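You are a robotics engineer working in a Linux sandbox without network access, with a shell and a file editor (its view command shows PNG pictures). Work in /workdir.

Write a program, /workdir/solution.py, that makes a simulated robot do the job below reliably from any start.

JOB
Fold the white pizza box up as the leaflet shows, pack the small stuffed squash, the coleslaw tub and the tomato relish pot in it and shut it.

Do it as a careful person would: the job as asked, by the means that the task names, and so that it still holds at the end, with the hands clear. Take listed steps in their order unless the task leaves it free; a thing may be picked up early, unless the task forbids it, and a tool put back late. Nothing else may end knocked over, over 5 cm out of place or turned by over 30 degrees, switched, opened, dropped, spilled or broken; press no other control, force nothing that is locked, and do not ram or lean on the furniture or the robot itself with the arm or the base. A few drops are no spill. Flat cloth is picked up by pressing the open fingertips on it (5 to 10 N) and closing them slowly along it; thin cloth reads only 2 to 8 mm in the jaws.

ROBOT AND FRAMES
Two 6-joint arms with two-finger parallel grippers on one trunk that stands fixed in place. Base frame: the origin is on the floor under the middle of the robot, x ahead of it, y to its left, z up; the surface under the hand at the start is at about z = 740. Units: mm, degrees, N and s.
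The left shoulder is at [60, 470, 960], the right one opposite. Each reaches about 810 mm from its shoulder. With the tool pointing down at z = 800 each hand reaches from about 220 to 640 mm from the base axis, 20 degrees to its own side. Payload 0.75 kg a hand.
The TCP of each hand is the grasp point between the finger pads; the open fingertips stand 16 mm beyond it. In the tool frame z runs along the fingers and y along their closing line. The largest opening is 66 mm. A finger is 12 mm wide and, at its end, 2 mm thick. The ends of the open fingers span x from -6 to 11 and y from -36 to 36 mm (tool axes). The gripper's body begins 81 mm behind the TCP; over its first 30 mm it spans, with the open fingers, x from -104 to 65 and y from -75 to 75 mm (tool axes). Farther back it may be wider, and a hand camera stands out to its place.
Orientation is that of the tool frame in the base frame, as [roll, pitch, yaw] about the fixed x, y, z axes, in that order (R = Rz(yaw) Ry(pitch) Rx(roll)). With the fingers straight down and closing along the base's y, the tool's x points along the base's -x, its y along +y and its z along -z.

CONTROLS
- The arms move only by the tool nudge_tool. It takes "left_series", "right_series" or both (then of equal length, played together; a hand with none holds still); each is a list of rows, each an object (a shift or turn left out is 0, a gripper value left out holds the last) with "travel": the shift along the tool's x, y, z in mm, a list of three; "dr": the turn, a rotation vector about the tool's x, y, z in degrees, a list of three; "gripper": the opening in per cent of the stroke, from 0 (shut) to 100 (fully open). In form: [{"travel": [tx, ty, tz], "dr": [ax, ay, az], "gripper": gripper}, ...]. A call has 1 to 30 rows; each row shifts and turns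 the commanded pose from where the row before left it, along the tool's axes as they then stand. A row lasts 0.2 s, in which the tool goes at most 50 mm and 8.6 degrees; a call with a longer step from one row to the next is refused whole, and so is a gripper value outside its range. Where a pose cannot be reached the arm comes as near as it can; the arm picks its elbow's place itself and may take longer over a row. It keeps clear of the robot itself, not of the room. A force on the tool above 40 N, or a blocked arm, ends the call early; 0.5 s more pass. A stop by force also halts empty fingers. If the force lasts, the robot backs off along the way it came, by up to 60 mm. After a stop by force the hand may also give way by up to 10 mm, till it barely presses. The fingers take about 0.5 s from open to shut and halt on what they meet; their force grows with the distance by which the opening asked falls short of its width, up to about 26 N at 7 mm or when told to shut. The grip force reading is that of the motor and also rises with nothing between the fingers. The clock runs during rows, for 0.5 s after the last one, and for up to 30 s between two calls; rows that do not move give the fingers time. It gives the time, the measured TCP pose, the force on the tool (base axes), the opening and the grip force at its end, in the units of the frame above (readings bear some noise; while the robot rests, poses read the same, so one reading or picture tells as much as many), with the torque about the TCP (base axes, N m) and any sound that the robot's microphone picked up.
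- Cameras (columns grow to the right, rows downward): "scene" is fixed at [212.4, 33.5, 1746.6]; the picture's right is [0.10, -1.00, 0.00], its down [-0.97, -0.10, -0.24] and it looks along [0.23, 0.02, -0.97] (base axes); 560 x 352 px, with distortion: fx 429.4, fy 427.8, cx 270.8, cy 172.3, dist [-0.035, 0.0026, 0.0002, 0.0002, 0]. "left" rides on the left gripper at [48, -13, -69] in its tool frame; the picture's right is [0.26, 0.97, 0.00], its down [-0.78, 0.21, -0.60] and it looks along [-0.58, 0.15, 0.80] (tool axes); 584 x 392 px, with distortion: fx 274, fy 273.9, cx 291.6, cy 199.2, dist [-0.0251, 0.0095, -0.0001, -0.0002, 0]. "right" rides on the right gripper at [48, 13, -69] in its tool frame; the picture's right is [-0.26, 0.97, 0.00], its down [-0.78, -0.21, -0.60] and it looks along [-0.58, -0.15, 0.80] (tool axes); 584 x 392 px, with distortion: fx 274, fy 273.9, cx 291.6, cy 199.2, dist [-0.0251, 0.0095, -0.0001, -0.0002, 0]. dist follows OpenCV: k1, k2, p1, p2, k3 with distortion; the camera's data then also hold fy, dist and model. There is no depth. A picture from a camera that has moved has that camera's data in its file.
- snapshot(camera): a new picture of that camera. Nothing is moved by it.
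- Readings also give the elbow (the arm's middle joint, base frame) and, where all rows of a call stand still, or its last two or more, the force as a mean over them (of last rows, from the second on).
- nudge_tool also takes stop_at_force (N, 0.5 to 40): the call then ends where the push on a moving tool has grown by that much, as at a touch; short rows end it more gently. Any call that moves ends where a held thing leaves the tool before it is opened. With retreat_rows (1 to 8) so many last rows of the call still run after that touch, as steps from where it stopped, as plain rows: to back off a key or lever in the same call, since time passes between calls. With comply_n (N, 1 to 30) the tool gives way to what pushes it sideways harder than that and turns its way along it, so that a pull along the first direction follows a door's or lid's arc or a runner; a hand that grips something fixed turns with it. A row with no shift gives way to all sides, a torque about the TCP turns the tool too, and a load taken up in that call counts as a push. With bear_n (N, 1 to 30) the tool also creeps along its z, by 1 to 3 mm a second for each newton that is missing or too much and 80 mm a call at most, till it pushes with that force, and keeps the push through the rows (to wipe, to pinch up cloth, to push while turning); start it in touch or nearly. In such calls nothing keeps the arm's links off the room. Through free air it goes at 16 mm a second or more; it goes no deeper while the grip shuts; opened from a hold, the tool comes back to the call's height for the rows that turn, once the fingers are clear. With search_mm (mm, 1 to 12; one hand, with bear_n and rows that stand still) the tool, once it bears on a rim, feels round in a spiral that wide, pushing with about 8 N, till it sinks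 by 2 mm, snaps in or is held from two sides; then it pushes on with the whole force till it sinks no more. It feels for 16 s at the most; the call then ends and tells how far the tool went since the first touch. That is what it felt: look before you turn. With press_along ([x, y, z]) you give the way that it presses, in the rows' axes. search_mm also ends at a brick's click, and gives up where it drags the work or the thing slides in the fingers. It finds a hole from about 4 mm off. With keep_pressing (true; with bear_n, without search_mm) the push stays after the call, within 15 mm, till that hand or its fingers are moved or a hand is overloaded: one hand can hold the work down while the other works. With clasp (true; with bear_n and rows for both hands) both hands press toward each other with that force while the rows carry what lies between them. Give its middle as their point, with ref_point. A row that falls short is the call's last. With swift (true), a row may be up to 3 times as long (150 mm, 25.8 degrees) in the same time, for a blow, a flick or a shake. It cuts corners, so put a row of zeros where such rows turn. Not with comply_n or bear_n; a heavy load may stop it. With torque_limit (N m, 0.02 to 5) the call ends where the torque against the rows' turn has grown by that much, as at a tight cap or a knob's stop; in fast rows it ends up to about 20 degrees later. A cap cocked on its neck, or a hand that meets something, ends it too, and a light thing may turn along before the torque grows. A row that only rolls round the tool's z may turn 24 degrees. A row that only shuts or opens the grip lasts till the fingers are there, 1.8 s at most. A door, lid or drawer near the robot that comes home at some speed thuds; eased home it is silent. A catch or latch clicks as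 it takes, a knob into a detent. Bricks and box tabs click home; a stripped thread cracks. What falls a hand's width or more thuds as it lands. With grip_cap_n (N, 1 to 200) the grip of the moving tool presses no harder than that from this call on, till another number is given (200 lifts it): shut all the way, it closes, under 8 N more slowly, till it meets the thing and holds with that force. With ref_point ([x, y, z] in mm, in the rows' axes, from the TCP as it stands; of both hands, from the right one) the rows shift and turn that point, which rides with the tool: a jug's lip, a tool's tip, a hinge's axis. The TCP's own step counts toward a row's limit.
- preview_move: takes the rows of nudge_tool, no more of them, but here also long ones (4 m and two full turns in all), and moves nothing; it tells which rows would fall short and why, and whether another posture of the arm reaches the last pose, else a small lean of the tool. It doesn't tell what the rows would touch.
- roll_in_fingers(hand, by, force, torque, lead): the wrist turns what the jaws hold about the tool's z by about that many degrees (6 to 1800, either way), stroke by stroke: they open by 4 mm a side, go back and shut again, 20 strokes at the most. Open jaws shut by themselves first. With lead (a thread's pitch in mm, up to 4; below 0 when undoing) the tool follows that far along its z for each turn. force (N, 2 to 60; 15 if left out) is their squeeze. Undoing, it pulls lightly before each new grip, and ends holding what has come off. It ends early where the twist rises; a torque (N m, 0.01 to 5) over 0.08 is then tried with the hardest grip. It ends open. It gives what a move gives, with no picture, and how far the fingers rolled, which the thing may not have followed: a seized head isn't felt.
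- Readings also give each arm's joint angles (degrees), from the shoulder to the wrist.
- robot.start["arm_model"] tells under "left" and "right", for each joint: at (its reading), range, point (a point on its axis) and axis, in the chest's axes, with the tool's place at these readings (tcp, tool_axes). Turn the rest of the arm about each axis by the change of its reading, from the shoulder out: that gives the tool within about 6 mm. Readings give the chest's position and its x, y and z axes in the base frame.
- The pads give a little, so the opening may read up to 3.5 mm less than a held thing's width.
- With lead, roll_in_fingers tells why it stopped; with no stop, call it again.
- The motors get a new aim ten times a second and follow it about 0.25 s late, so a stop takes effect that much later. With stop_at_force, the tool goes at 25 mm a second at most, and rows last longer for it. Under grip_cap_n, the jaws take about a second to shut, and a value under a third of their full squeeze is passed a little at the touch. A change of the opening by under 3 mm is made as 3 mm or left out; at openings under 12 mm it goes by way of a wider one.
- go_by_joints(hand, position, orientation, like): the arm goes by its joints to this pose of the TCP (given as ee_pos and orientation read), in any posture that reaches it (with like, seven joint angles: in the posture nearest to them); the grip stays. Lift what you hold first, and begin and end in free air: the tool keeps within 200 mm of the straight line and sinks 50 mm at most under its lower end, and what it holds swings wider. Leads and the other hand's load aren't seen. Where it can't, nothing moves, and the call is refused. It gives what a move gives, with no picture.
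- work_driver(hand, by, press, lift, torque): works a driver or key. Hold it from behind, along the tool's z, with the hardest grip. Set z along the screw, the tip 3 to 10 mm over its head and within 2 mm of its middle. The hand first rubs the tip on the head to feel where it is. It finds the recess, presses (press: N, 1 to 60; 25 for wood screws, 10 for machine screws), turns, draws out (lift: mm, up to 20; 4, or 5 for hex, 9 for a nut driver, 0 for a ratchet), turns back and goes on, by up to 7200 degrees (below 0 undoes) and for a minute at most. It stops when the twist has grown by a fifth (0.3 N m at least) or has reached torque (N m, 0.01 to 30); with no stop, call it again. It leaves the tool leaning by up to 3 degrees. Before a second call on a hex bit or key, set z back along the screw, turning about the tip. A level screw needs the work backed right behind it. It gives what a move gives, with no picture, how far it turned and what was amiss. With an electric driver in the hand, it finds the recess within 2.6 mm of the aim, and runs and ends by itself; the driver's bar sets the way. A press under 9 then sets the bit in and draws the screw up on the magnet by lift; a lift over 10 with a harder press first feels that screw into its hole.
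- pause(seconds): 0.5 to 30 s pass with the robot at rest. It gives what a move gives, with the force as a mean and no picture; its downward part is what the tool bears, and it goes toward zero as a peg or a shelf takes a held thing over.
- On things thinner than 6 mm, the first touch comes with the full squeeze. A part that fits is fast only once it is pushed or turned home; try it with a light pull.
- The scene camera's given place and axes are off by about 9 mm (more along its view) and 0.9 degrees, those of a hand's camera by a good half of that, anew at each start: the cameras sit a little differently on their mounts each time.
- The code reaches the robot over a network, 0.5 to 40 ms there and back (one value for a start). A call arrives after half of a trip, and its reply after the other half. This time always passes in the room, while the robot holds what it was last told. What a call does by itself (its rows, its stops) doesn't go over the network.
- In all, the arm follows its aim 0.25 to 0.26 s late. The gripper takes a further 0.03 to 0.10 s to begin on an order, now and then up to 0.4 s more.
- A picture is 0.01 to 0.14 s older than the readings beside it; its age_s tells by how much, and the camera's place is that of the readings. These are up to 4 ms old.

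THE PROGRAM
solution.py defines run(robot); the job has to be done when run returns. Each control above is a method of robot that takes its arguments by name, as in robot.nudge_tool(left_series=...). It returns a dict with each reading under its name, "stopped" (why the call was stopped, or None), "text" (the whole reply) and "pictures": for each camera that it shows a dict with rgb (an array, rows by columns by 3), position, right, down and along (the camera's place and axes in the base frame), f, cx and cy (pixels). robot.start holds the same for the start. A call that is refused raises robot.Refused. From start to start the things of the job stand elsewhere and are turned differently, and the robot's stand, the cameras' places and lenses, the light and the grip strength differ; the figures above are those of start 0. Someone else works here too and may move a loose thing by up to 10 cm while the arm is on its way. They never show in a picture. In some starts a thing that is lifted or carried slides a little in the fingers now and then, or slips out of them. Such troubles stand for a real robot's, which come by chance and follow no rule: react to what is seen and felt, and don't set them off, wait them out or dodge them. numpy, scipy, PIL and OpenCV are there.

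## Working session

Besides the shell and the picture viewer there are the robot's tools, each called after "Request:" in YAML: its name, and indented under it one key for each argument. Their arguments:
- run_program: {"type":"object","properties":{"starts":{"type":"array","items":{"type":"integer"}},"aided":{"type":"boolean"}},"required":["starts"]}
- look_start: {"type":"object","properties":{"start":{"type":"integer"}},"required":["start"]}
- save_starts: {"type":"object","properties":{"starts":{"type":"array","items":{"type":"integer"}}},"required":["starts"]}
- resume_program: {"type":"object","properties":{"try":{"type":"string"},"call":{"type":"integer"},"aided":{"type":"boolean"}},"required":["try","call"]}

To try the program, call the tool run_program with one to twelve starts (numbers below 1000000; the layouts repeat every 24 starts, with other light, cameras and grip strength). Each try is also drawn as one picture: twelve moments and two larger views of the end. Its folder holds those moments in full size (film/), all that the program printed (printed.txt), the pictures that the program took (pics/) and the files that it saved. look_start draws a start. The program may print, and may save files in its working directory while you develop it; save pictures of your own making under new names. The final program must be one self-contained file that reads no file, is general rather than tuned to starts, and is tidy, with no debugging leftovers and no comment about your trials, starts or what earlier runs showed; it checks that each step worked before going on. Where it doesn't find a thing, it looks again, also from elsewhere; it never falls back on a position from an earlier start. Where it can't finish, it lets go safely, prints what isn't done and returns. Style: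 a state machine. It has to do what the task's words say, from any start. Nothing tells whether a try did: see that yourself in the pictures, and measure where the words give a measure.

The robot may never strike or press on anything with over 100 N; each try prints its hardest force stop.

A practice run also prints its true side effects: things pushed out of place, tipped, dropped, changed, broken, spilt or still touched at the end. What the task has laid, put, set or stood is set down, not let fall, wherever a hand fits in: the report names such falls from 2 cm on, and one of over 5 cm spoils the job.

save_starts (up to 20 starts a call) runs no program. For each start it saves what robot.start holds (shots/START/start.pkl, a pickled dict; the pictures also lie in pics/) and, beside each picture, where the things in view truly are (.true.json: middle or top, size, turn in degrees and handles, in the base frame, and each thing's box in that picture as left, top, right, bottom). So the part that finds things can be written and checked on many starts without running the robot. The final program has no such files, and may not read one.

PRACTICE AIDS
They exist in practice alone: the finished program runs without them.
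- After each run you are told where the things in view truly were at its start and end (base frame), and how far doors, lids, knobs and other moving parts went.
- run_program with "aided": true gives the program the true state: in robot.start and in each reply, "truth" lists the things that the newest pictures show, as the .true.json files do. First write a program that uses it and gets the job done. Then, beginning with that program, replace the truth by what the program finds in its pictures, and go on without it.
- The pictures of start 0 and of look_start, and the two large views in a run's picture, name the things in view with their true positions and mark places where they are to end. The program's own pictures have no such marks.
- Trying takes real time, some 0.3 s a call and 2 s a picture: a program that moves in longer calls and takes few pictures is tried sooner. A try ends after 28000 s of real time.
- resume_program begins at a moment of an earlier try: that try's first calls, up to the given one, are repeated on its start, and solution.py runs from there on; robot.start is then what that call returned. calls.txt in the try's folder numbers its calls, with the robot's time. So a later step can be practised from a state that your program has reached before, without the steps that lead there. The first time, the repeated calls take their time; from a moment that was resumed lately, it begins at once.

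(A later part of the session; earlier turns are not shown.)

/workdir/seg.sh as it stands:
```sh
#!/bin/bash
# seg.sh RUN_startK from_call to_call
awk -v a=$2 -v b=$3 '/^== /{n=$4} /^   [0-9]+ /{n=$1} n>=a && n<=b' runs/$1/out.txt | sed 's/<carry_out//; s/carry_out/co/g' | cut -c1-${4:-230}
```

View /workdir/runs/107_start94/film.png

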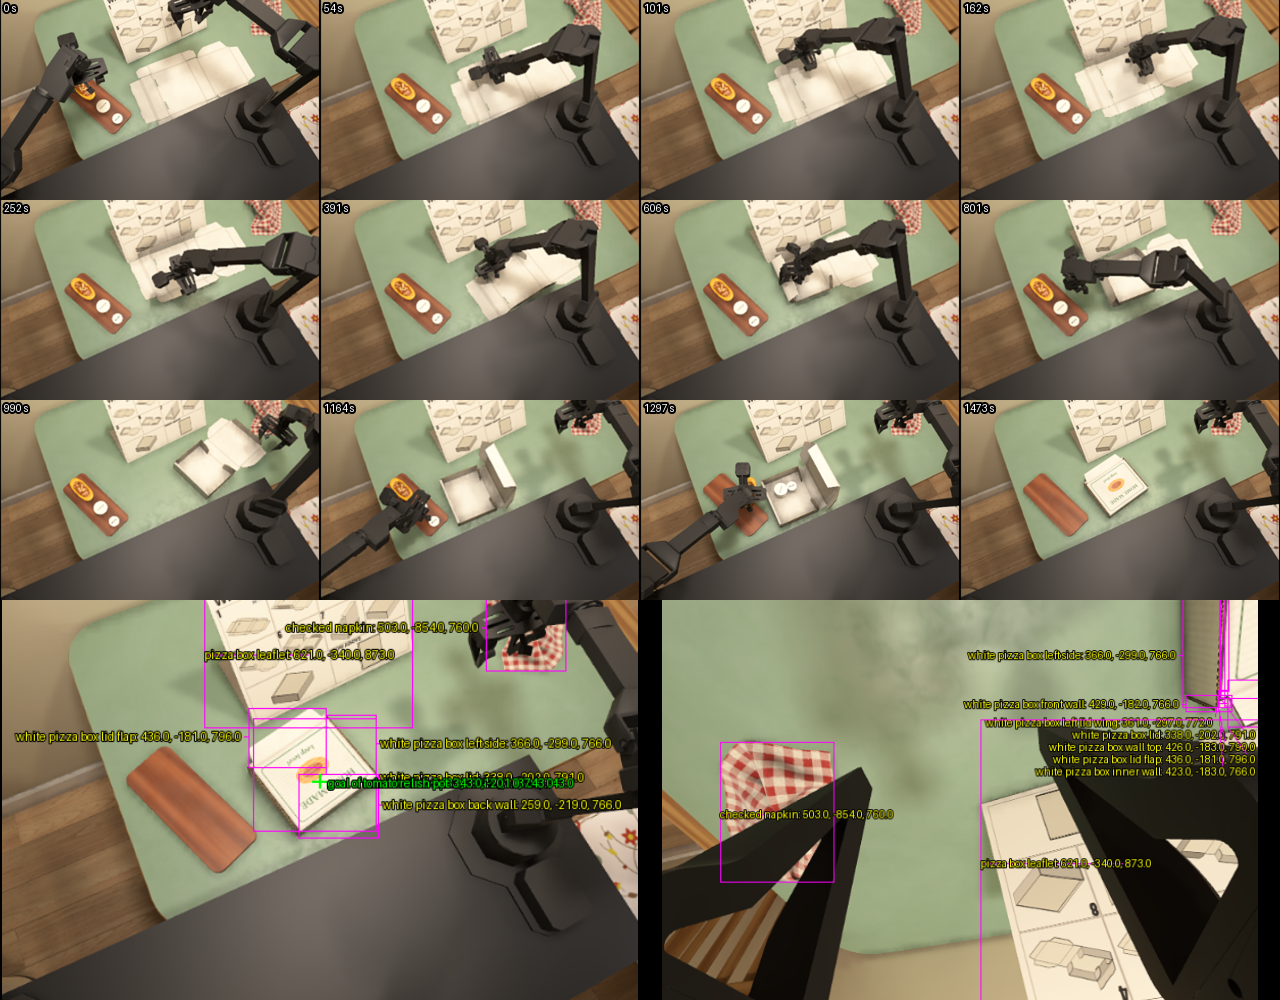

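```bash
cd /workdir; ./seg.sh 107_start94 780 875 260 | grep -v "home_in"; ./seg.sh 106_start89 612 700 260 | grep -v "home_in" | tail -32
```

```text
== tuck_lid call 780 t 1313 cpu 68 angles ns=89 fs=90 nfe=89 ffe=90 nbe=99 fbe=97 fw=89 wt=82 iw=95 bw=50 l=32 nw=38 fwg=38 fl=102
 CARRY Slide [101.5 40.0 28.0] [314.8 -154.5] -0 -> [314.8 -214.5] -70
   781 travel:438<approach r e [-1.9 0.9 -1.1] tip [96.6 44.9 86.9] F [0.6 0.0 1.0] op 65.9/0 box 318,-159 0
  LOOK 136 right 31 0.74 blur 1.6 moved [0.3 0.5] 0.4 err [-2.9 5.0] 0.2 rise 0.5 [-0.1 0.2] wt 82(88)~1.5 nw 38(38)~6.0 fwg 38(40)~4.6 0.6s
   784 carry:1100<g r e [0.1 0.0 1.1] tip [98.6 45.3 29.1] F [0.9 0.9 1.1] op 24.1/0 box 318,-159 0
   785 carry:1101<g r e [0.1 0.0 0.7] tip [96.8 47.0 28.7] F [-0.8 0.5 6.0] op 1.9/33 box 319,-159 -1
   786 carry:1103<g r e [14.8 -11.3 6.5] tip [96.3 42.0 35.4] F [10.9 -1.9 -2.2] op 6.3/33 fs=92 bw=91 squash 271,-239,766 t3 B[-40.6 -14.2] tub 350,-279,768 t3 B[40.8 20.6] pot 313,-310,761 t3 B[40.8 -27.7] box 308,-261 -50 z746 t3
   787 withdraw:1351<carry r e [1.7 2.4 2.6] tip [80.6 25.1 90.5] F [0.4 -0.4 -2.0] op 65.9/0 bw=74 fl=83 squash 279,-233,761 t0 B[-41.0 -14.2] tub 357,-271,762 t0 B[39.4 18.4] pot 321,-305,758 t0 B[40.6 -31.2] box 317,-254 -48
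  LOOK 137 right 27 0.82 blur 2.3 moved [33.0 -12.0] 22.2 err [-4.9 1.2] -0.0 rise 0.2 [0.0 0.0] nbe 99(95)~2.0 wt 82(88)~1.5 bw 50(74)~2.0 nw 38(38)~6.0 fwg 38(40)~4.6 fl 102(83)~2.0 0.5s
 CARRY Slide [-55.0 83.6 28.0] [314.6 -249.6] -48 -> [314.6 -209.6] -68
   789 travel:438<approach r e [-1.7 -0.9 -0.3] tip [-64.2 79.9 87.8] F [-0.1 0.5 2.0] op 65.9/0 nbe=95 bw=68 l=31 nw=48 squash 282,-233,761 t0 B[-40.0 -15.6] tub 360,-271,762 t0 B[39.8 18.4] pot 324,-304,758 t0 B[41.1 -30.4] box 320,-253 -49
  LOOK 138 right 27 0.64 blur 2.2 moved [1.7 1.4] -0.6 err [-4.4 -0.4] 0.4 rise -0.0 [0.1 -0.0] nbe 99(95)~2.0 wt 82(88)~2.0 bw 50(68)~2.0 nw 38(48)~6.0 fwg 38(40)~4.6 fl 102(82)~2.0 0.6s
   793 carry:1100<g r e [-1.3 -0.7 1.4] tip [-61.2 82.1 29.4] F [-0.5 -0.1 1.0] op 24.1/0 box 320,-253 -49
   794 carry:1101<g r e [-1.2 -0.5 0.9] tip [-61.9 83.0 29.0] F [0.7 -0.4 5.2] op 8.5/33 wt=89 box 320,-254 -49
   795 carry:1103<g r e [1.3 0.1 -0.1] tip [-61.9 81.8 29.0] F [1.0 -5.0 1.6] op 8.5/33 bw=55 squash 292,-187,761 t0 B[-40.9 -15.7] tub 355,-247,762 t0 B[39.5 17.4] pot 310,-267,758 t0 B[39.5 -31.8] box 323,-218 -66
   796 withdraw:1351<carry r e [-0.0 1.5 -2.7] tip [-63.6 81.3 85.3] F [-0.8 -0.6 -3.2] op 65.9/0 iw=90 box 323,-217 -67
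  LOOK 139 right 36 0.80 blur 1.8 moved [4.9 3.1] 1.9 err [-5.1 -1.8] 0.9 rise 0.1 [0.1 -0.0] nbe 99(95)~1.9 wt 82(89)~2.0 iw 95(90)~2.0 bw 50(55)~2.0 nw 38(48)~6.0 fwg 38(40)~4.6 fl 102(82)~2.0 0.2s
 STEP Clasp {} margin 20 at [319.3 -213.0] -66 cpu 2.9
   798 travel:438<approach r e [-2.1 1.0 3.7] tip [179.3 -107.7 228.6] F [1.7 2.9 -0.6] op 65.9/0 box 323,-217 -67
  LOOK 140 right 51 0.70 blur 3.6 moved [0.7 -0.3] 0.4 err [-4.4 -2.1] 1.2 rise 0.0 [0.1 0.1] wt 82(89)~1.7 iw 95(90)~1.6 bw 46(55)~3.2 l 23(31)~4.0 nw 49(48)~2.5 fwg 49(40)~2.5 fl 102(82)~2.0 4.5s
   800 travel:438<look l e [1.5 -1.6 -0.0] tip [-185.3 -117.5 225.0] F [-3.0 1.8 -0.7] op 65.5/0 box 323,-217 -67
  LOOK 141 left FAILED box 323,-217 -67
   807 both:1979<lay_in l e [5.3 3.0 9.1] tip [-103.3 -116.4 160.5] F [-7.0 3.5 -0.6] op 0.0/26 r e [-4.9 -1.3 -0.9] tip [100.0 -116.4 150.4] F [2.7 1.1 -0.3] op 0.0/22 bw=56 l=34 fwg=42 box 323,-217 -67
   808 both:1979<lay_in l e [2.1 2.3 6.3] tip [-108.8 -11.5 137.5] F [7.5 -1.1 -1.1] op 0.0/26 r e [-8.0 -1.1 -3.0] tip [94.5 -10.6 128.2] F [1.0 -2.9 0.8] op 0.0/23 bw=89 l=47 box 323,-217 -67
   809 both:1979<lay_in l e [3.2 2.7 8.6] tip [-101.3 0.3 134.5] F [6.9 -1.0 -0.6] op 0.0/26 r e [-8.9 -0.8 -3.0] tip [94.0 -6.0 122.8] F [1.4 -3.3 0.7] op 0.0/23 l=49 nw=47 squash 292,-182,761 t0 B[-41.2 -15.0] tub 355,-241,762 t0 B[38.9 17.2] pot 311,-263,75
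   810 both:1979<lay_in l e [3.6 1.8 10.5] tip [-92.9 7.6 130.8] F [5.5 -2.0 -0.6] op 0.0/26 r e [-10.2 -1.0 -2.5] tip [94.2 -1.2 117.6] F [1.5 -3.1 1.5] op 0.0/23 bw=91 l=52 nw=41 squash 291,-178,761 t0 B[-41.0 -15.6] tub 356,-236,762 t0 B[39.6 17.4] pot 312,
   811 both:1979<lay_in l e [3.9 0.7 13.6] tip [-85.2 13.3 127.8] F [4.1 0.5 0.9] op 0.0/26 r e [-11.2 -0.3 -0.9] tip [94.1 0.4 113.1] F [2.7 -2.6 3.0] op 0.0/23 l=55 nw=36 fwg=40 squash 292,-175,761 t0 B[-40.2 -16.0] tub 358,-231,762 t0 B[40.2 16.0] pot 315,-
   812 both:1979<lay_in l e [3.1 -0.3 10.3] tip [-83.0 21.1 116.3] F [5.4 -0.7 -0.7] op 0.0/26 r e [-14.0 -1.0 -0.6] tip [94.2 5.4 105.2] F [0.7 -3.7 3.5] op 0.0/22 l=59 nw=28 fwg=33 tub 360,-228,762 t0 B[41.0 16.2] pot 317,-252,758 t0 B[41.1 -33.1] box 326,-2
   813 both:1979<lay_in l e [3.0 0.1 10.3] tip [-81.4 30.3 107.5] F [5.9 -0.9 -0.9] op 0.0/26 r e [-15.4 -1.8 -1.4] tip [94.0 10.4 95.6] F [1.0 -4.8 2.3] op 0.0/23 l=65 nw=20 fwg=24 squash 293,-172,761 t0 B[-40.4 -15.9] tub 361,-226,762 t0 B[40.4 15.9] pot 319
   814 leave:2029 l e [-1.2 -2.7 4.9] tip [-103.5 29.2 171.9] F [0.4 -0.2 -1.1] op 0.0/26 r e [0.5 -0.2 -1.5] tip [141.6 -1.6 165.5] F [-0.8 0.1 -2.0] op 0.0/23 l=34 nw=37 fwg=40 squash 294,-166,761 t0 B[-39.2 -15.6] tub 364,-217,762 t0 B[41.1 16.8] pot 322,-2
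   815 park:444<leave l e [1.1 -6.5 3.9] tip [-618.2 382.4 253.9] F [1.3 3.5 0.5] op 65.9/0 bw=53 box 328,-191 -58
   816 leave:2032 r e [1.0 -0.5 -1.7] tip [142.0 -2.0 205.2] F [-0.2 1.1 -1.7] op 65.9/0 box 328,-191 -58
  LOOK 142 right 73 0.85 blur 2.9 moved [-21.3 14.6] 8.3 err [-4.4 -2.0] 0.5 rise -0.3 [-0.2 0.2] wt 82(89)~1.5 iw 95(90)~1.4 bw 50(53)~6.0 l 35(34)~6.0 nw 52(37)~6.0 fwg 52(40)~6.0 fl 102(82)~2.0 1.0s
PRINT tuck lid: the lid would not come down
   818 let_go:455<run r e [-0.5 0.4 -1.4] tip [152.7 -10.6 301.2] F [0.7 0.7 -3.1] op 65.9/0 box 328,-191 -58
== tuck_lid call 818 t 1384 cpu 78 angles ns=90 fs=91 nfe=89 ffe=90 nbe=98 fbe=97 fw=90 wt=82 iw=95 bw=50 l=35 nw=52 fwg=52 fl=102
 CARRY Slide [-55.0 83.6 28.0] [323.9 -188.3] -57 -> [335.9 -188.3] -77
   819 travel:438<approach r e [-1.9 -0.1 -4.7] tip [-61.8 81.0 83.3] F [-0.7 0.8 1.9] op 65.9/0 box 328,-191 -58
  LOOK 143 right 29 0.68 blur 1.2 moved [-0.7 -0.2] -0.0 err [-5.2 -2.3] 0.5 rise -0.4 [0.0 0.1] wt 81(89)~2.0 iw 95(90)~2.0 bw 50(53)~6.0 l 35(34)~6.0 nw 52(37)~6.0 fwg 52(40)~6.0 fl 102(82)~2.0 0.8s
   822 carry:1100<g r e [0.6 0.2 1.0] tip [-60.2 81.1 29.0] F [-1.1 0.3 1.2] op 24.4/0 box 328,-191 -58
   823 carry:1101<g r e [0.9 0.4 -0.3] tip [-60.7 81.9 27.7] F [-0.5 0.5 10.0] op 8.5/33 box 328,-192 -58
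   824 carry:1103<g r e [4.0 -0.1 -0.6] tip [-60.5 80.4 28.4] F [2.1 -4.7 0.8] op 8.5/33 wt=90 bw=48 squash 319,-162,762 t0 B[-39.5 -15.5] tub 369,-233,762 t0 B[40.9 17.2] box 343,-197 -77
   825 withdraw:1351<carry r e [2.1 1.8 -1.8] tip [-62.2 80.8 86.2] F [0.4 0.2 -2.1] op 65.5/0 box 343,-197 -77
  LOOK 144 right 35 0.77 blur 1.8 moved [4.5 2.7] 1.2 err [-5.5 -2.2] 0.7 rise -0.4 [0.1 -0.1] wt 81(90)~2.0 iw 95(89)~2.0 bw 50(48)~6.0 l 35(34)~6.0 nw 52(37)~6.0 fwg 52(40)~6.0 fl 102(82)~2.0 0.3s
 STEP Clasp {} margin 17 at [339.6 -192.1] -76 cpu 1.8
   827 travel:438<approach r e [-2.4 0.0 3.9] tip [178.4 -109.5 228.8] F [0.1 2.1 1.2] op 65.5/0 box 343,-197 -77
  LOOK 145 right 80 0.78 blur 2.6 moved [0.8 -1.4] 0.2 err [-4.7 -3.6] 1.0 rise 0.4 [0.1 0.2] wt 81(90)~1.7 iw 95(89)~1.6 bw 50(48)~1.8 l 35(34)~2.4 nw 45(37)~5.0 fwg 43(40)~2.4 fl 102(82)~1.4 1.8s
   829 travel:438<look l e [1.2 -3.3 2.5] tip [-186.4 -119.8 227.5] F [-4.1 0.7 -0.2] op 65.9/0 box 343,-197 -77
  LOOK 146 left 49 0.69 blur 3.6 moved [-1.4 1.8] -0.4 err [-6.0 -1.9] 0.5 rise 0.3 [-0.2 0.0] wt 82(90)~1.7 iw 95(89)~1.5 bw 50(48)~1.3 l 36(34)~1.8 nw 37(37)~2.0 fwg 43(40)~2.4 fl 101(82)~1.8 1.8s
   836 both:1979<lay_in l e [1.9 -2.4 1.5] tip [-110.5 -89.0 148.7] F [-8.1 0.9 0.2] op 0.0/26 r e [-0.1 0.4 0.9] tip [104.7 -82.3 148.1] F [3.8 -2.0 0.9] op 0.0/26 bw=46 nw=74 fwg=77 box 343,-197 -77
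   837 both:1979<lay_in l e [3.0 -5.1 1.7] tip [-110.4 -25.7 132.0] F [-3.4 -0.2 1.3] op 0.0/25 r e [-2.8 0.3 0.3] tip [100.7 -16.5 130.6] F [2.2 -2.2 0.3] op 0.0/26 bw=62 l=44 fwg=81 box 343,-197 -77
   838 both:1979<lay_in l e [3.6 -6.0 3.1] tip [-106.2 -16.0 128.4] F [-8.2 -0.3 -0.8] op 0.0/25 r e [-3.8 0.2 -0.2] tip [96.2 -6.5 124.9] F [3.4 -3.3 1.8] op 0.0/26 bw=66 nw=81 fwg=87 box 343,-197 -77
   839 both:1979<lay_in l e [4.7 -7.4 3.7] tip [-101.4 -7.7 123.5] F [-8.6 -0.9 -1.0] op 0.0/25 r e [-4.3 -0.6 -0.1] tip [92.1 2.2 119.5] F [3.2 -3.2 0.5] op 0.0/26 nw=88 fwg=92 box 343,-197 -77
   840 both:1979<lay_in l e [4.1 -6.5 3.8] tip [-97.5 1.0 117.6] F [-13.8 -0.8 0.1] op 0.0/26 r e [-2.1 0.4 -0.2] tip [91.5 11.1 113.5] F [6.6 -2.1 1.1] op 0.0/25 nw=94 box 344,-196 -77
   841 both:1979<lay_in l e [4.8 -7.5 4.7] tip [-97.9 10.8 110.4] F [-10.8 -2.1 -0.8] op 0.0/25 r e [-2.9 0.3 0.3] tip [89.5 21.6 106.0] F [5.3 -2.7 1.5] op 0.0/26 fwg=97 box 344,-197 -77
   842 both:1979<lay_in l e [4.5 -7.3 4.5] tip [-98.3 20.8 101.5] F [-11.0 -1.6 -0.3] op 0.0/26 r e [-3.2 0.6 -0.3] tip [89.1 31.8 96.6] F [5.6 -3.6 0.6] op 0.0/26 l=47 box 344,-197 -77
   843 both:1979<bring_down l e [4.8 -7.0 5.0] tip [-98.2 28.0 92.8] F [-13.6 -2.9 1.5] op 0.0/26 r e [-3.7 0.3 0.5] tip [88.4 38.4 88.2] F [6.6 -2.2 1.7] op 0.0/26 l=50 box 344,-197 -77
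   844 both:1979<bring_down l e [5.0 -5.8 5.5] tip [-98.1 32.2 83.6] F [-11.9 -2.6 1.3] op 0.0/26 r e [-3.2 1.0 -0.0] tip [88.8 42.0 78.0] F [5.9 -1.9 1.3] op 0.0/25 l=55 box 344,-197 -77
   845 both:1979<bring_down l e [5.3 -4.7 6.4] tip [-97.8 35.2 74.7] F [-12.7 -2.3 2.5] op 0.0/26 r e [-2.4 0.9 0.5] tip [89.6 43.9 68.7] F [5.9 -1.9 1.2] op 0.0/25 l=60 box 344,-197 -77
   846 both:1979<bring_down l e [7.2 -2.2 10.0] tip [-101.5 39.7 66.3] F [-10.8 -0.6 3.0] op 0.0/26 r e [-2.4 2.1 1.3] tip [95.3 47.2 57.5] F [6.5 -1.5 3.8] op 0.0/26 box 344,-197 -77
   847 both:1979<bring_down l e [7.7 -2.4 8.4] tip [-107.5 40.9 63.5] F [-11.3 -1.3 1.8] op 0.0/26 r e [-3.8 1.1 -1.4] tip [100.9 47.8 53.7] F [5.3 1.5 -1.4] op 0.0/25 l=61 nw=92 box 343,-197 -77
   848 both:1979<bring_down l e [7.2 -2.4 8.0] tip [-114.7 41.2 62.7] F [-11.2 -1.4 1.6] op 0.0/26 r e [-3.2 1.1 -1.4] tip [108.1 48.3 53.3] F [5.9 0.4 -3.8] op 0.0/26 nw=87 fwg=92 box 343,-197 -77
   849 both:1979<bring_down l e [7.8 -2.9 8.7] tip [-115.1 44.4 53.5] F [-11.3 -2.5 1.7] op 0.0/26 r e [-2.8 0.2 0.1] tip [107.5 51.0 44.8] F [6.6 -2.5 1.1] op 0.0/25 l=65 pot 320,-245,758 t0 B[40.6 -33.0] box 343,-198 -77
   850 both:1979<bring_down l e [7.5 -2.8 9.0] tip [-115.5 47.3 43.6] F [-11.3 -0.9 2.2] op 0.0/25 r e [-3.0 -0.0 -0.6] tip [107.3 53.6 34.0] F [7.1 -2.6 1.0] op 0.0/25 nbe=92 iw=89 l=69 box 343,-198 -77
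   851 both:1979<bring_down l e [7.4 -3.1 8.5] tip [-114.4 49.5 32.6] F [-13.3 -2.0 2.6] op 0.0/26 r e [-3.6 -0.6 -1.2] tip [107.8 55.6 22.8] F [6.8 -1.6 0.7] op 0.0/26 l=73 box 342,-197 -77
   852 both:1979<bring_down l e [7.5 -2.1 9.1] tip [-116.0 50.7 22.4] F [-12.3 -2.1 3.6] op 0.0/26 r e [-2.5 -0.4 -0.5] tip [107.1 59.8 12.7] F [6.8 -5.3 0.6] op 0.0/26 l=76 box 341,-198 -78
   853 both:1979<bring_down l e [7.5 -1.5 9.3] tip [-114.2 53.1 13.9] F [-16.3 -3.7 4.5] op 0.0/26 r e [-1.8 2.0 2.8] tip [109.8 60.4 7.4] F [8.3 -4.3 9.1] op 0.0/26 l=77 fwg=90 box 341,-197 -77
   854 leave:2029 l e [1.3 1.6 -1.8] tip [-145.7 55.6 72.8] F [8.2 3.0 -0.4] op 0.0/26 r e [1.7 -0.2 -1.9] tip [138.2 58.5 72.7] F [0.1 -1.2 -2.6] op 0.0/25 fbe=92 box 341,-197 -77
   855 park:444<leave l e [1.0 -1.9 0.5] tip [-719.3 153.4 250.4] F [0.3 4.1 0.5] op 65.9/0 bw=88 box 341,-197 -77
   856 leave:2032 r e [2.3 0.7 -1.2] tip [138.8 59.4 113.4] F [0.2 1.3 -2.0] op 65.5/0 box 341,-197 -77
  LOOK 147 right 27 0.63 blur 2.4 moved [-0.2 2.8] -0.5 err [-4.5 1.1] 0.4 rise 0.1 [0.0 -0.1] nbe 97(90)~2.0 fbe 97(92)~2.0 wt 81(90)~2.0 iw 95(89)~2.0 bw 50(88)~6.0 l 35(77)~6.0 nw 52(88)~6.0 fwg 52(89)~6.0 fl 101(82)~2.0 0.9s
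   858 travel:438<decide r e [-0.0 0.3 2.2] tip [113.4 -87.8 237.1] F [-0.8 3.6 -0.3] op 65.5/0 box 341,-197 -77
  LOOK 148 right 82 0.93 blur 2.8 moved [2.4 -0.8] -0.4 err [-1.8 -2.4] 0.5 rise -0.1 [-0.1 -0.0] nbe 97(90)~2.0 fbe 97(92)~2.0 wt 82(90)~2.0 iw 95(89)~2.0 bw 87(88)~2.1 l 78(77)~2.1 nw 89(88)~2.0 fwg 89(89)~2.0 fl 101(82)~2.0 1.6s
== tuck_lid call 859 t 1446 cpu 86 angles ns=89 fs=92 nfe=89 ffe=90 nbe=97 fbe=97 fw=89 wt=82 iw=95 bw=87 l=78 nw=89 fwg=89 fl=101
== press_lid call 859 t 1446 cpu 86 angles ns=89 fs=92 nfe=89 ffe=90 nbe=97 fbe=97 fw=89 wt=82 iw=95 bw=87 l=78 nw=89 fwg=89 fl=101
 STEP Press {} margin 67 at [338.2 -195.8] -76 cpu 0.0
   860 travel:438<approach r e [2.2 0.8 -3.0] tip [0.1 50.4 133.8] F [2.1 -3.2 1.5] op 65.5/0 box 341,-197 -77
  LOOK 149 right 41 0.84 blur 1.9 moved [-1.3 0.6] 0.0 err [-3.0 -1.9] 0.6 rise 0.1 [-0.1 -0.0] nbe 97(90)~2.0 fbe 97(92)~2.0 wt 82(90)~2.0 iw 95(89)~2.0 fl 101(82)~2.0 0.1s
  STOP stopped in row 8 (right hand): the force on the tool passed its limit at 54 N (the readings are from after the
   863 co:2051<step r e [0.0 0.0 0.0] tip [-7.7 46.9 88.9] F [1.3 -0.7 -0.1] op 0.0/0 nbe=89 wt=93 iw=86 fl=81 squash 321,-162,761 t0 B[-41.6 -20.2] box 350,-198 -77
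  STOP stopped in row 2 (right hand): the force on the tool passed its limit at 46 N (the readings are from after the
   864 co:2054<step r e [0.0 0.0 0.0] tip [-8.2 47.7 88.0] F [0.4 -3.7 5.1] op 0.0/0 box 350,-198 -77
  STOP stopped in row 2 (right hand): the force on the tool passed its limit at 55 N (the readings are from after the
   865 co:2054<step r e [0.0 0.0 0.0] tip [-7.4 47.6 87.5] F [1.2 -1.7 6.9] op 0.0/0 fl=79 tub 371,-232,762 t0 B[38.8 12.6] box 350,-197 -77
   866 co:2054<step r e [1.2 0.7 2.0] tip [-7.0 47.7 53.8] F [-0.6 2.1 15.5] op 0.0/0 wt=94 iw=85 l=90 fwg=88 fl=-5 squash 317,-163,761 t0 B[-42.0 -19.7] tub 366,-235,762 t0 B[38.6 13.3] pot 315,-246,758 t0 B[38.8 -38.9] box 345,-200 -78
   867 co:2054<step r e [1.3 0.7 1.5] tip [-6.9 47.7 53.3] F [-0.5 1.6 16.8] op 0.0/0 fl=-16 box 345,-200 -78
   869 withdraw:1351 r e [1.1 -0.5 -2.2] tip [-7.0 46.3 134.6] F [0.3 0.3 -2.3] op 65.9/0 l=94 fl=-57 box 345,-200 -78
  LOOK 150 right 50 0.69 blur 2.2 moved [3.6 27.4] -0.8 err [-3.9 22.3] 0.8 rise -0.1 [0.0 -0.0] nbe 97(89)~2.0 fbe 97(92)~2.0 wt 81(95)~2.0 iw 95(84)~2.0 l 92(94)~1.9 fl 101(-57)~2.0 0.8s
== press_lid call 870 t 1469 cpu 87 angles ns=90 fs=90 nfe=89 ffe=90 nbe=97 fbe=97 fw=89 wt=81 iw=95 bw=90 l=92 nw=89 fwg=90 fl=101
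== clear_hands call 870 t 1469 cpu 87 angles ns=90 fs=90 nfe=89 ffe=90 nbe=97 fbe=97 fw=89 wt=81 iw=95 bw=90 l=92 nw=89 fwg=90 fl=101
   871 park:444<clear_hands r e [0.8 1.9 -0.4] tip [330.0 -83.3 249.5] F [1.6 2.8 0.2] op 65.9/0 fbe=90 l=92 fl=-13 box 345,-200 -78
PRINT The box is folded, packed and shut.
END call 871 t 1473 cpu 87 ns=90 fs=91 nfe=90 ffe=90 nbe=89 fbe=90 fw=89 wt=95 iw=84 bw=87 l=92 nw=88 fwg=88
   612 travel:438<approach r e [4.0 -0.3 0.8] tip [197.6 -107.7 225.8] F [2.8 3.7 -0.1] op 65.4/0 box 369,-134 -57
  LOOK 35 right 82 0.72 blur 1.8 moved [-2.6 -1.2] -0.9 err [4.8 -1.0] -0.3 rise 0.8 [-0.1 0.5] bw 48(46)~1.0 l 28(29)~1.3 nw 38(41)~6.0 fwg 32(33)~0.9 fl 100(99)~1.5 3.4s
   614 travel:438<look l e [-1.0 -3.1 -2.4] tip [-181.7 -113.0 222.6] F [-3.6 2.2 -0.6] op 65.7/0 box 369,-134 -57
  LOOK 36 left 75 0.72 blur 1.9 moved [3.5 -1.1] 1.1 err [8.3 -2.0] 0.8 rise -0.3 [-0.4 0.2] bw 47(46)~1.1 l 28(29)~1.3 nw 38(41)~1.6 fwg 32(33)~2.0 fl 99(99)~1.5 1.5s
   622 both:1979<lay_in l e [-0.1 -0.0 0.4] tip [-104.8 -102.0 151.1] F [-7.4 2.5 0.7] op 0.0/26 r e [1.1 1.5 3.0] tip [116.0 -101.5 153.6] F [4.4 0.2 -0.3] op 0.0/22 bw=46 nw=76 fwg=72 box 369,-134 -57
   623 both:1979<lay_in l e [-1.0 -1.1 -1.9] tip [-101.8 -17.6 129.0] F [4.9 -2.1 -2.0] op 0.0/26 r e [-5.7 1.9 2.8] tip [112.8 -8.1 133.9] F [2.1 -2.2 1.9] op 0.0/22 bw=73 l=38 nw=82 fwg=77 squash 341,-94,761 t0 B[-45.6 -4.1] tub 414,-151,762 t0 B[40.8 29.1] 
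   624 both:1979<lay_in l e [-0.5 0.2 -1.2] tip [-96.7 -8.2 124.4] F [3.6 -2.7 -2.7] op 0.0/26 r e [-8.2 2.3 2.6] tip [107.1 0.2 128.4] F [2.7 -4.1 1.3] op 0.0/22 bw=77 nw=89 fwg=84 squash 342,-92,761 t0 B[-45.6 -4.1] box 369,-129 -59
   625 both:1979<lay_in l e [-0.5 -2.1 -0.6] tip [-94.9 -2.4 119.4] F [0.1 -2.4 -2.0] op 0.0/26 r e [-7.8 2.1 2.6] tip [101.1 8.0 122.6] F [3.2 -3.6 1.1] op 0.0/22 nw=91 fwg=93 squash 344,-93,761 t0 B[-45.6 -4.1] pot 363,-182,758 t0 B[40.5 -33.6] box 371,-130 
   626 both:1979<lay_in l e [-2.2 -3.4 1.1] tip [-94.8 5.2 115.0] F [-6.0 -0.8 -0.9] op 0.0/26 r e [-0.5 3.7 3.7] tip [102.3 15.2 117.6] F [7.7 -3.0 2.7] op 0.0/23 tub 419,-151,762 t0 B[41.3 28.4] pot 366,-183,758 t0 B[40.4 -33.5] box 373,-131 -58
   627 both:1979<lay_in l e [-1.5 -5.7 0.7] tip [-95.0 13.2 106.5] F [-1.4 -1.6 -0.7] op 0.0/26 r e [0.2 3.3 3.1] tip [102.1 25.2 108.8] F [7.4 -2.7 0.0] op 0.0/22 l=42 squash 345,-95,761 t0 B[-46.2 -4.1] box 373,-132 -58
   628 both:1979<lay_in l e [-0.9 -6.2 1.8] tip [-94.5 21.9 98.8] F [-5.1 -1.4 -0.2] op 0.0/26 r e [0.3 3.3 3.3] tip [102.0 34.4 100.3] F [7.2 -5.7 2.4] op 0.0/22 box 373,-132 -58
   629 both:1979<bring_down l e [-1.3 -4.5 3.6] tip [-94.4 27.2 91.3] F [-4.7 -0.2 -2.5] op 0.0/26 r e [0.6 5.0 3.9] tip [102.8 39.8 91.6] F [7.7 -5.9 3.1] op 0.0/23 l=46 squash 347,-94,762 t0 B[-45.4 -4.7] tub 421,-150,762 t0 B[41.3 28.4] box 375,-130 -58
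   630 both:1979<bring_down l e [-0.9 -3.7 6.8] tip [-94.0 30.9 84.9] F [-8.6 -0.3 0.3] op 0.0/26 r e [0.9 5.9 5.2] tip [103.1 43.5 83.3] F [8.7 -3.6 2.9] op 0.0/23 l=49 nw=93 pot 368,-182,758 t0 B[40.4 -33.5] box 375,-130 -58
   631 both:1979<bring_down l e [-0.1 -3.0 6.5] tip [-94.9 34.7 74.7] F [-9.7 -1.0 2.7] op 0.0/26 r e [1.9 6.2 4.5] tip [102.3 47.0 72.7] F [7.9 -2.2 3.3] op 0.0/23 l=55 pot 369,-184,758 t0 B[40.9 -32.6] box 375,-132 -58
   632 both:1979<bring_down l e [1.0 -2.2 7.8] tip [-99.4 37.4 64.1] F [-12.7 0.3 1.4] op 0.0/25 r e [1.0 7.1 5.6] tip [107.1 50.0 61.7] F [9.0 2.5 3.4] op 0.0/22 l=63 nw=88 fwg=87 box 375,-132 -58
   633 both:1979<bring_down l e [1.3 -1.8 6.6] tip [-103.1 38.9 61.7] F [-12.7 0.6 0.5] op 0.0/26 r e [-2.3 5.6 2.7] tip [113.2 49.6 57.7] F [9.2 4.3 0.4] op 0.0/22 l=65 pot 366,-182,758 t0 B[40.4 -33.5] box 373,-130 -58
   634 both:1979<bring_down l e [1.8 -0.4 6.9] tip [-109.1 38.3 61.5] F [-13.4 -0.4 1.9] op 0.0/25 r e [-4.3 5.3 2.8] tip [117.8 51.3 57.5] F [7.2 3.1 -0.6] op 0.0/23 squash 346,-92,761 t0 B[-45.6 -4.1] tub 419,-149,762 t0 B[40.8 29.1] box 373,-129 -59
   635 both:1979<bring_down l e [2.5 0.4 8.4] tip [-108.6 42.5 53.2] F [-7.9 1.0 3.5] op 0.0/26 r e [-3.6 5.7 4.5] tip [118.4 55.2 49.3] F [8.3 -3.4 2.7] op 0.0/22 l=66 box 373,-129 -59
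   636 both:1979<bring_down l e [2.3 0.4 8.9] tip [-108.9 45.3 43.4] F [-6.6 0.5 3.4] op 0.0/25 r e [-3.9 5.9 4.1] tip [118.0 58.1 38.6] F [8.4 -4.0 1.3] op 0.0/23 l=70 box 373,-129 -59
   637 both:1979<bring_down l e [2.5 0.0 8.5] tip [-108.7 46.7 32.6] F [-8.5 -0.3 3.4] op 0.0/25 r e [-3.6 5.0 2.7] tip [118.3 59.0 26.7] F [7.5 -3.3 1.7] op 0.0/23 l=76 box 373,-129 -59
   638 both:1979<bring_down l e [3.5 -0.7 10.7] tip [-109.0 46.7 24.0] F [-9.1 -1.2 6.2] op 0.0/26 r e [-3.1 5.8 4.6] tip [117.4 60.5 17.9] F [8.3 -6.2 4.1] op 0.0/23 l=80 box 374,-130 -59
   639 both:1979<bring_down l e [3.8 -1.0 13.4] tip [-108.3 47.5 18.0] F [-12.3 0.2 9.8] op 0.0/26 r e [-2.5 6.9 6.8] tip [118.5 58.9 11.3] F [8.7 -6.1 4.8] op 0.0/22 ns=91 fs=91 nbe=97 l=82 tub 421,-150,762 t0 B[41.3 28.4] box 375,-130 -58
   640 leave:2029 l e [-0.4 1.7 0.9] tip [-136.4 50.1 75.5] F [5.7 -0.1 -1.8] op 0.0/26 r e [-3.1 4.8 0.4] tip [144.3 57.2 74.9] F [-0.4 1.7 -1.2] op 0.0/22 box 374,-129 -58
   641 park:444<leave l e [1.7 -0.8 3.2] tip [-588.5 316.5 253.1] F [0.9 3.2 0.6] op 66.1/0 bw=91 box 374,-129 -58
   642 leave:2032 r e [-2.7 3.8 0.3] tip [144.6 56.2 114.9] F [-0.3 0.3 -2.4] op 66.1/0 box 374,-129 -58
  LOOK 37 right 32 0.74 blur 2.5 moved [-4.1 5.3] -1.3 err [2.2 -2.5] -0.5 rise -0.3 [-0.0 -0.0] fs 87(91)~1.6 bw 86(91)~2.3 l 93(82)~1.5 nw 89(89)~2.0 fwg 89(89)~2.0 fl 99(98)~2.0 0.6s
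== tuck_lid call 643 t 1038 cpu 25 angles ns=89 fs=87 nfe=90 ffe=90 nbe=94 fbe=98 fw=87 wt=84 iw=95 bw=86 l=93 nw=89 fwg=89 fl=99
== press_lid call 643 t 1038 cpu 25 angles ns=89 fs=87 nfe=90 ffe=90 nbe=94 fbe=98 fw=87 wt=84 iw=95 bw=86 l=93 nw=89 fwg=89 fl=99
== clear_hands call 643 t 1038 cpu 25 angles ns=89 fs=87 nfe=90 ffe=90 nbe=94 fbe=98 fw=87 wt=84 iw=95 bw=86 l=93 nw=89 fwg=89 fl=99
   644 park:444<clear_hands r e [5.1 1.4 1.6] tip [330.3 -253.5 251.5] F [2.2 2.5 0.8] op 66.1/0 box 374,-129 -58
PRINT The box is folded, packed and shut.
END call 644 t 1041 cpu 25 ns=91 fs=91 nfe=90 ffe=90 nbe=97 fbe=98 fw=90 wt=84 iw=95 bw=91 l=82 nw=89 fwg=89 fl=98
```

```bash
cd /workdir; ./seg.sh 106_start89 526 573 220 | grep  "SPOT\|PRINT\|pot"; cat src/i_pack.py
```

```text
  SPOT 12 scene relish pot 0.99 [471.0 274.0 750.0] 0 level 750.0 err [1.0 -8.0] -3
  SPOT 12 scene coleslaw tub 1.00 [395.5 271.0 750.0] 0 level 750.0 err [2.5 -7.0] -3
  SPOT 12 scene squash 0.80 [280.5 266.5 750.0] -2 level 750.0 err [7.5 -3.5] -6
  SPOT 16 left relish pot 0.56 [470.7 274.3 747.7] 0 level None err [0.7 -7.7] -3
PRINT pack: the relish pot is not where it was
  SPOT 17 scene relish pot 0.49 [391.5 264.0 750.0] 0 level None err [-78.5 -18.0] -3
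  SPOT 17 scene coleslaw tub 1.00 [395.5 271.0 750.0] 0 level 750.0 err [2.5 -7.0] -3
  SPOT 17 scene squash 0.80 [280.5 266.5 750.0] -2 level 750.0 err [7.5 -3.5] -6
  SPOT 18 left relish pot 0.27 [243.7 180.2 747.0] 0 level None err [-226.3 -101.8] -3
  SPOT 19 left relish pot 0.23 [601.0 213.6 750.0] 0 level None err [131.0 -68.4] -3
  SPOT 20 left relish pot 0.27 [142.6 235.2 750.0] 0 level None err [-327.4 -46.8] -3
  SPOT 21 left relish pot 0.27 [234.6 29.4 753.0] 0 level None err [-235.4 -252.6] -3
  SPOT 22 right relish pot 0.28 [207.5 -146.7 750.0] 0 level None err [-262.5 -428.7] -3
  SPOT 23 right relish pot 0.15 [584.5 -178.6 750.0] 0 level None err [114.5 -460.6] -3
PRINT pack: some of the food is not to be seen
  SPOT 24 scene relish pot 0.99 [471.0 274.0 750.0] 0 level 750.0 err [1.0 -8.0] -3
  SPOT 25 left relish pot 0.86 [471.5 275.0 747.9] 0 level 750.0 err [1.5 -7.0] -3
   568 carry:2250 l e [1.0 -0.0 -1.1] tip [66.2 154.7 71.9] F [-3.0 1.6 1.5] op 37.6/7 pot 436,155,819 t1 B[58.9 165.2] box 352,1 -9
   570 carry:2250 l e [-1.7 2.6 -5.1] tip [43.5 -45.5 19.9] F [-0.6 0.8 1.2] op 37.6/7 pot 386,-35,767 t1 B[39.2 -30.2] box 352,1 -9
   571 carry:2250<set_down l e [-0.5 0.9 -1.1] tip [44.9 -47.3 11.0] F [-1.8 2.3 2.6] op 37.6/8 pot 387,-37,758 t1 B[40.5 -32.1] box 352,1 -9


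# ---------------------------------------------------------------- packing

class Food(NamedTuple):
    name: str
    width: float
    length: float
    height: float
    spots: tuple  # its place in the box, and the one that it takes if the other round food is at the back
    likely: float  # the least score of a sighting

    @property
    def oblong(self):
        return self.length > self.width

    def beside(self, packed):
        """The food in its place beside those that are packed, in the box's frame."""
        second = any(not item.food.oblong and item.foot[1] < 0 for item in packed.values())
        return Item(self, vec(*self.spots[-second], CARD), 90)


FOODS = [Food("relish pot", 42, 42, 30, ((42, -42), (42, 34)), .73), Food("coleslaw tub", 56, 56, 38, ((42, -36), (42, 24)), .73),
         Food("squash", 55, 123, 37, ((-44, -7),), .62)]


class Item(NamedTuple):
    """A food where it stands: the middle of its foot, and the heading of its length."""
    food: Food
    foot: np.ndarray
    heading: float = 0
    score: float = 0

    def body(self):
        """Points round its top."""
        rim = Spotter.ROUND * vec(self.food.length, self.food.width, 0) / 2
        return self.foot + Z * self.food.height + rim @ about(2, self.heading).T

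    def seated(self, level):
        return self._replace(foot=vec(*self.foot[:2], level))


class Spotter:
    """Finds a food by its rim: a pale lid on something darker, or yellow flesh on something less yellow."""

    ROUND = np.column_stack([cosd(np.arange(0, 360, 9)), sind(np.arange(0, 360, 9)), np.zeros(40)])
    # By how much a side faces the camera, how far below the top its silhouette runs.
    RIM, BELLY = ((-.1, .2), (0, 6)), ((.05, .4), (7.5, 17))
    POWER = .16

    def __init__(self, view, food):
        self.view, self.food = view, food
        red, green, blue = cv2.split(view.colour)
        pale = (blue > .78 * red) & (view.green < .9) & (blue > 40)
        yellow = (np.minimum(green, .8 * red) - blue) / (red + green + blue + 15)
        self.filling = ((blue < .55 * red) & (view.green < 0) if food.oblong else pale).astype("f4")
        self.tone = np.clip(yellow / .06, 0, 5) if food.oblong else (
            np.log((blue + 15) / np.sqrt(red + 15)) / .18 - .6 * np.clip(view.green, 0, 2))

    def outline(self, feet, headings, every=1):
        """Points of the silhouette and their outward normals; on the camera's side it runs below the rim."""
        half, spins, power = vec(self.food.length, self.food.width, 2) / 2, about(2, -headings), self.POWER * self.food.oblong
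        signs, sizes = np.sign(self.ROUND[::every]), np.abs(self.ROUND[::every])
        points, normals = (signs * sizes ** (1 - power) * half) @ spins, unit(signs * sizes ** (1 + power) / half) @ spins
        points = feet[:, None] + points + Z * self.food.height
        sight = self.view.eye - points
        facing = (normals * sight).sum(-1, keepdims=True) / np.maximum(sight[..., 2:], 1)
        return points - Z * np.interp(facing, *(self.BELLY if self.food.oblong else self.RIM)), normals

    def scores(self, feet, headings, slack, every=1):
        view = self.view
        points, normals = self.outline(feet, headings, every)
        slack = max(slack, 1.3 * norm(feet[0] - view.eye) / view.focal[0])
        inner, outer = (view.pixels(points + normals * step) for step in (-slack, slack))
        step = np.tanh(view.sample(self.tone, inner) - view.sample(self.tone, outer))
        seen = 1 - view.sample(view.covered, inner)
        middle = points.mean(1, keepdims=True)
        filled = view.sample(self.filling, view.pixels(middle + .72 * (points - middle)))
        if not self.food.oblong:
            below = points[..., 2] < feet[:, 2:] + self.food.height - 4
            step = step - .8 * below * view.sample(self.filling, outer)
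        return ((step - .6 * (1 - filled)) * seen + .15 * (1 - seen)).mean(1)

    def best(self, middle, reach, shunned=(), box=None):
        """The likeliest place within some reach of a point, away from the shunned ones and not behind the box."""
        view, food = self.view, self.food
        feet = middle + 4 * np.array([(x, y, 0) for x in range(-reach // 4, reach // 4 + 1) for y in range(-reach // 4, reach // 4 + 1)])
        for point in shunned:
            feet = feet[norm((feet - point)[:, :2]) > 25]
        tops = view.pixels(feet[:, None] + Z * food.height + self.ROUND[::7] * food.width / 4)
        feet = feet[view.sample(self.filling, tops).mean(1) > .7]
        if box and len(feet):
            sights = feet + Z * food.height - view.eye
            feet = feet[SHEET.shades(box.frames(), view.eye, unit(sights))[0] > norm(sights)]
        if not len(feet):
            return Item(food, NOWHERE)
        headings = np.arange(0, 180, 10 if food.oblong else 180)
        scores = np.array([self.scores(feet, np.full(len(feet), heading), 4, 2) for heading in headings])
        items = []
        for _ in range(3):
            heading, foot = np.unravel_index(scores.argmax(), scores.shape)
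            items.append(self.refine(feet[foot], headings[heading]))
            scores[:, norm(feet - feet[foot]) < 20] = -1
        return max(items, key=lambda item: item.score)

    def refine(self, foot, heading):
        """Climb to the best fit; from near by, the size also tells how far off it is."""
        sight = unit(foot + Z * self.food.height - self.view.eye)
        free = [X, Y, 2 * sight * (norm(foot - self.view.eye) < 350)]
        moves = np.array(list(itertools.product(*[(0, -1, 1)] * 3, (0, -1, 1) if self.food.oblong else (0,))))
        for pitch in (3, 3, 2, 2, 1.5, 1.5, 1, 1, 1, .5, .5):
            feet, headings = foot + pitch * moves[:, :3] @ free, heading + pitch * moves[:, 3]
            scores = self.scores(feet, headings, max(pitch, 1.2))
            best = np.argmax(scores - .01 * np.maximum(np.abs(feet[:, 2] - TABLE - BOARD / 2) - BOARD, 0))
            foot, heading = feet[best], headings[best]
        return Item(self.food, foot, heading, self.scores(feet, headings, 2.5)[best])


class Grip(NamedTuple):
    """How a hand stands to hold a food: the camera's heading, the lean toward it, and the lean to the side."""
    side: int
    heading: float
    tilt: float
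    roll: float = 0

    def way(self, item, back=0, up=0):
        axes = turn(vec(cosd(self.heading), sind(self.heading), 0) * self.roll) @ lean(self.heading, self.tilt)
        tcp = item.foot + Z * (item.food.height - 7 + up) - back * axes[:, 2]
        return Way(tcp + axes @ fingertip(0, 0), axes)

    def lookout(self, item):
        way = self.way(item, 42 + .27 * item.food.length)
        return way.shifted(way.axes[:, 0] * .24 * item.food.length)

    def awkwardness(self):
        return .35 * self.tilt + .6 * abs(self.roll)


class Pick(Step):
    """Take a food from above."""
    CARRY, SQUEEZE = 62, 5.5

    def __init__(self, item, pick):
        self.item, self.pick, self.side = item, pick, pick.side

    @staticmethod
    def least_gap(work):
        """The gap to keep between the hand and other things; it is given up if there is no way otherwise."""
        return np.clip(8 - 3 * work.setbacks, -4, 5)

    @classmethod
    def grips(cls, work, item):
        """For each hand and lean, the best way to take a food where it stands, and the room it leaves."""
        others = np.vstack([work.box.centre + outline_of(work.box, 2) @ work.box.axes.T,
                            *(other.body() for other in work.items.values() if other.food != item.food)])
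        rolls = (0, 9, -9, 18, -18) if item.food.oblong else (0,)
        for (side, hand), tilt, roll in itertools.product(work.hands.items(), (0, 14, 21, 27, 38), rolls):
            bearing = atand(*(item.foot - SHOULDER[side])[1::-1])
            headings = item.heading + vec(0, 180) if item.food.oblong else bearing + vec(0, 20, -20, 45, -45, 75, -75)
            rooms = []
            for grip in (Grip(side, heading, tilt, roll) for heading in headings):
                ways = [grip.lookout(item), grip.way(item), grip.way(item, up=cls.CARRY)]
                room = min(work.room.leeway(hand, ways, Places(NOWHERE[None], vec(0)), low=False)[0], AMPLE - grip.awkwardness())
                if room > 5 and gap(ways[1], others) > cls.least_gap(work):
                    rooms.append((grip, room))
            if rooms:
                yield max(rooms, key=lambda pair: pair[1])

    def aim(self, work, hand):
        """Look at the food from just above, and correct the grip."""
        food = self.item.food
        work.travel(hand, self.pick.lookout(self.item), self.CARRY + 30 if hand is work.left else work.ceiling())
        seen = work.spot(hand, self.item)
        if not seen:
            work.doubt(self.item)
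            raise Setback(f"the {food.name} is not where it was")
        spin = (seen.heading - self.item.heading + 90) % 180 - 90 if food.oblong else 0
        if norm((seen.foot - self.item.foot)[:2]) > 20 or abs(spin) > 10:
            raise Setback(f"the {food.name} is not quite where it was")
        self.item, self.pick = seen, self.pick._replace(heading=self.pick.heading + spin)

    def take(self, work, hand):
        """Close on the food gently."""
        food, grasp = self.item.food, self.pick.way(self.item)
        work.home_in(hand, [self.pick.way(self.item, 36)])
        work.glide(hand, [grasp], step=12)
        work.move(hand, [grasp._replace(grip=0)] * 9, grip_cap_n=self.SQUEEZE + 1.5 * (not food.oblong))
        if abs(hand.opening - food.width + 2) > 6:
            raise Setback(f"the {food.name} is not between the fingers")

    def carry(self, work, hand, ways, **options):
        width = hand.opening
        if not work.move(hand, [way._replace(width=width, grip=0) for way in ways], free=True, **options) or hand.opening < width - 6:
            work.lose(self.item.food)
            raise Setback(f"the {self.item.food.name} did not stay in the fingers")

    def set_down(self, work, hand, way):
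        """Lower the food to where the hand stands at this waypoint, and let go of it."""
        self.carry(work, hand, [way.shifted(Z * up) for up in (7, 1)], step=5)
        work.move(hand, [way.shifted(Z)] * 3)


class Fetch(Pick):
    """Move a food that no hand can pack from where it stands to where the packed ones stood."""

    @classmethod
    def option(cls, work, item):
        astray = work.vacated and norm((np.mean(work.vacated, 0) - item.foot)[:2]) > 40
        grips = list(cls.grips(work, item)) if astray else []
        return grips and cls(item, max(grips, key=lambda pair: pair[1] - .5 * abs(pair[0].roll))[0])

    def carry_out(self, work):
        hand = work.hands[self.side]
        self.aim(work, hand)
        self.take(work, hand)
        shift = (np.mean(work.vacated, 0) - self.item.foot) * [1, 1, 0]
        if self.item.food.oblong:
            along = about(2, self.item.heading) @ X
            shift = along * np.clip(shift @ along, -135, 135)
        moved = self.item._replace(foot=self.item.foot + shift)
        self.carry(work, hand, [self.pick.way(item, up=16) for item in (self.item, moved)], step=15)
        self.set_down(work, hand, self.pick.way(moved))
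        work.items[moved.food] = moved
        work.glide(hand, [self.pick.way(moved, *off) for off in ((0, 30), (30, self.CARRY))], step=20)


class Pack(Pick):
    """Carry a food level just over the walls and set it down in its place."""

    def __init__(self, item, pick, packed, place, room):
        super().__init__(item, pick)
        self.packed, self.place, self.room = packed, place, room
        self.keys = {pick.side: [place.way(packed, up=up) for up in (self.CARRY, 0)]}

    @classmethod
    def options(cls, work, item):
        obstacles = np.vstack([outline_of(work.box, 1), *(other.body() for other in work.packed.values())])
        packed, options = item.food.beside(work.packed), []
        for pick, room in cls.grips(work, item):
            for heading in (90, -90) if item.food.oblong else range(-170, 181, 20):
                place = pick._replace(heading=heading)
                ways = [place.way(packed, *off) for off in ((0, 0), (0, 30), (30, cls.CARRY))]
                if min(gap(way, obstacles) for way in ways) > cls.least_gap(work) + 1:
                    options.append(cls(item, pick, packed, place, room))
        return options

    def spin(self, yaw):
        return wrap(self.place.heading + yaw - self.pick.heading)

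    def margin(self, work, places):
        start, end = self.pick.way(self.item, up=self.CARRY), self.keys[self.side][0]
        shares = vec(0, .33, .67, 1)
        tcps = start.tcp() + shares[:, None] * (places.at([end.tcp()]) - start.tcp())
        axes = about(2, shares * self.spin(places.yaws)[:, None]) @ start.axes
        return np.minimum(np.minimum(super().margin(work, places), work.hands[self.side].spare(tcps, axes)), self.room)

    def over(self, box, share):
        """A waypoint on the way from where the food stood to its place."""
        start, end = self.item.seated(TABLE + CARD), box.at(*self.packed.foot)
        return self.pick._replace(heading=self.pick.heading + share * self.spin(box.yaw)).way(
            start._replace(foot=start.foot + share * (end - start.foot)), up=self.CARRY)

    def carry_out(self, work):
        hand, food, aimed = work.hands[self.side], self.item.food, work.box
        self.aim(work, hand)
        self.take(work, hand)
        self.carry(work, hand, [self.over(aimed, share) for share in (0, .2, .4)], step=20)
        if work.moved_meanwhile() and self.margin(work, Places.of(work.box))[0] < 0:
            self.carry(work, hand, [self.over(aimed, .2), self.over(aimed, 0), self.pick.way(self.item, up=14)], step=15)
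            self.set_down(work, hand, self.pick.way(self.item))
            raise Setback("the box was not where it had been")
        there = self.place.way(self.packed).placed(work.box)
        self.carry(work, hand, [*(self.over(work.box, share) for share in (.6, .8, 1)), there.shifted(Z * 14)], step=15)
        self.set_down(work, hand, there)
        work.packed[food] = self.packed
        work.vacated.append(work.items.pop(food).foot)
        work.glide(hand, work.placed([self.place.way(self.packed, *off) for off in ((0, 30), (30, self.CARRY))]), step=20)
```

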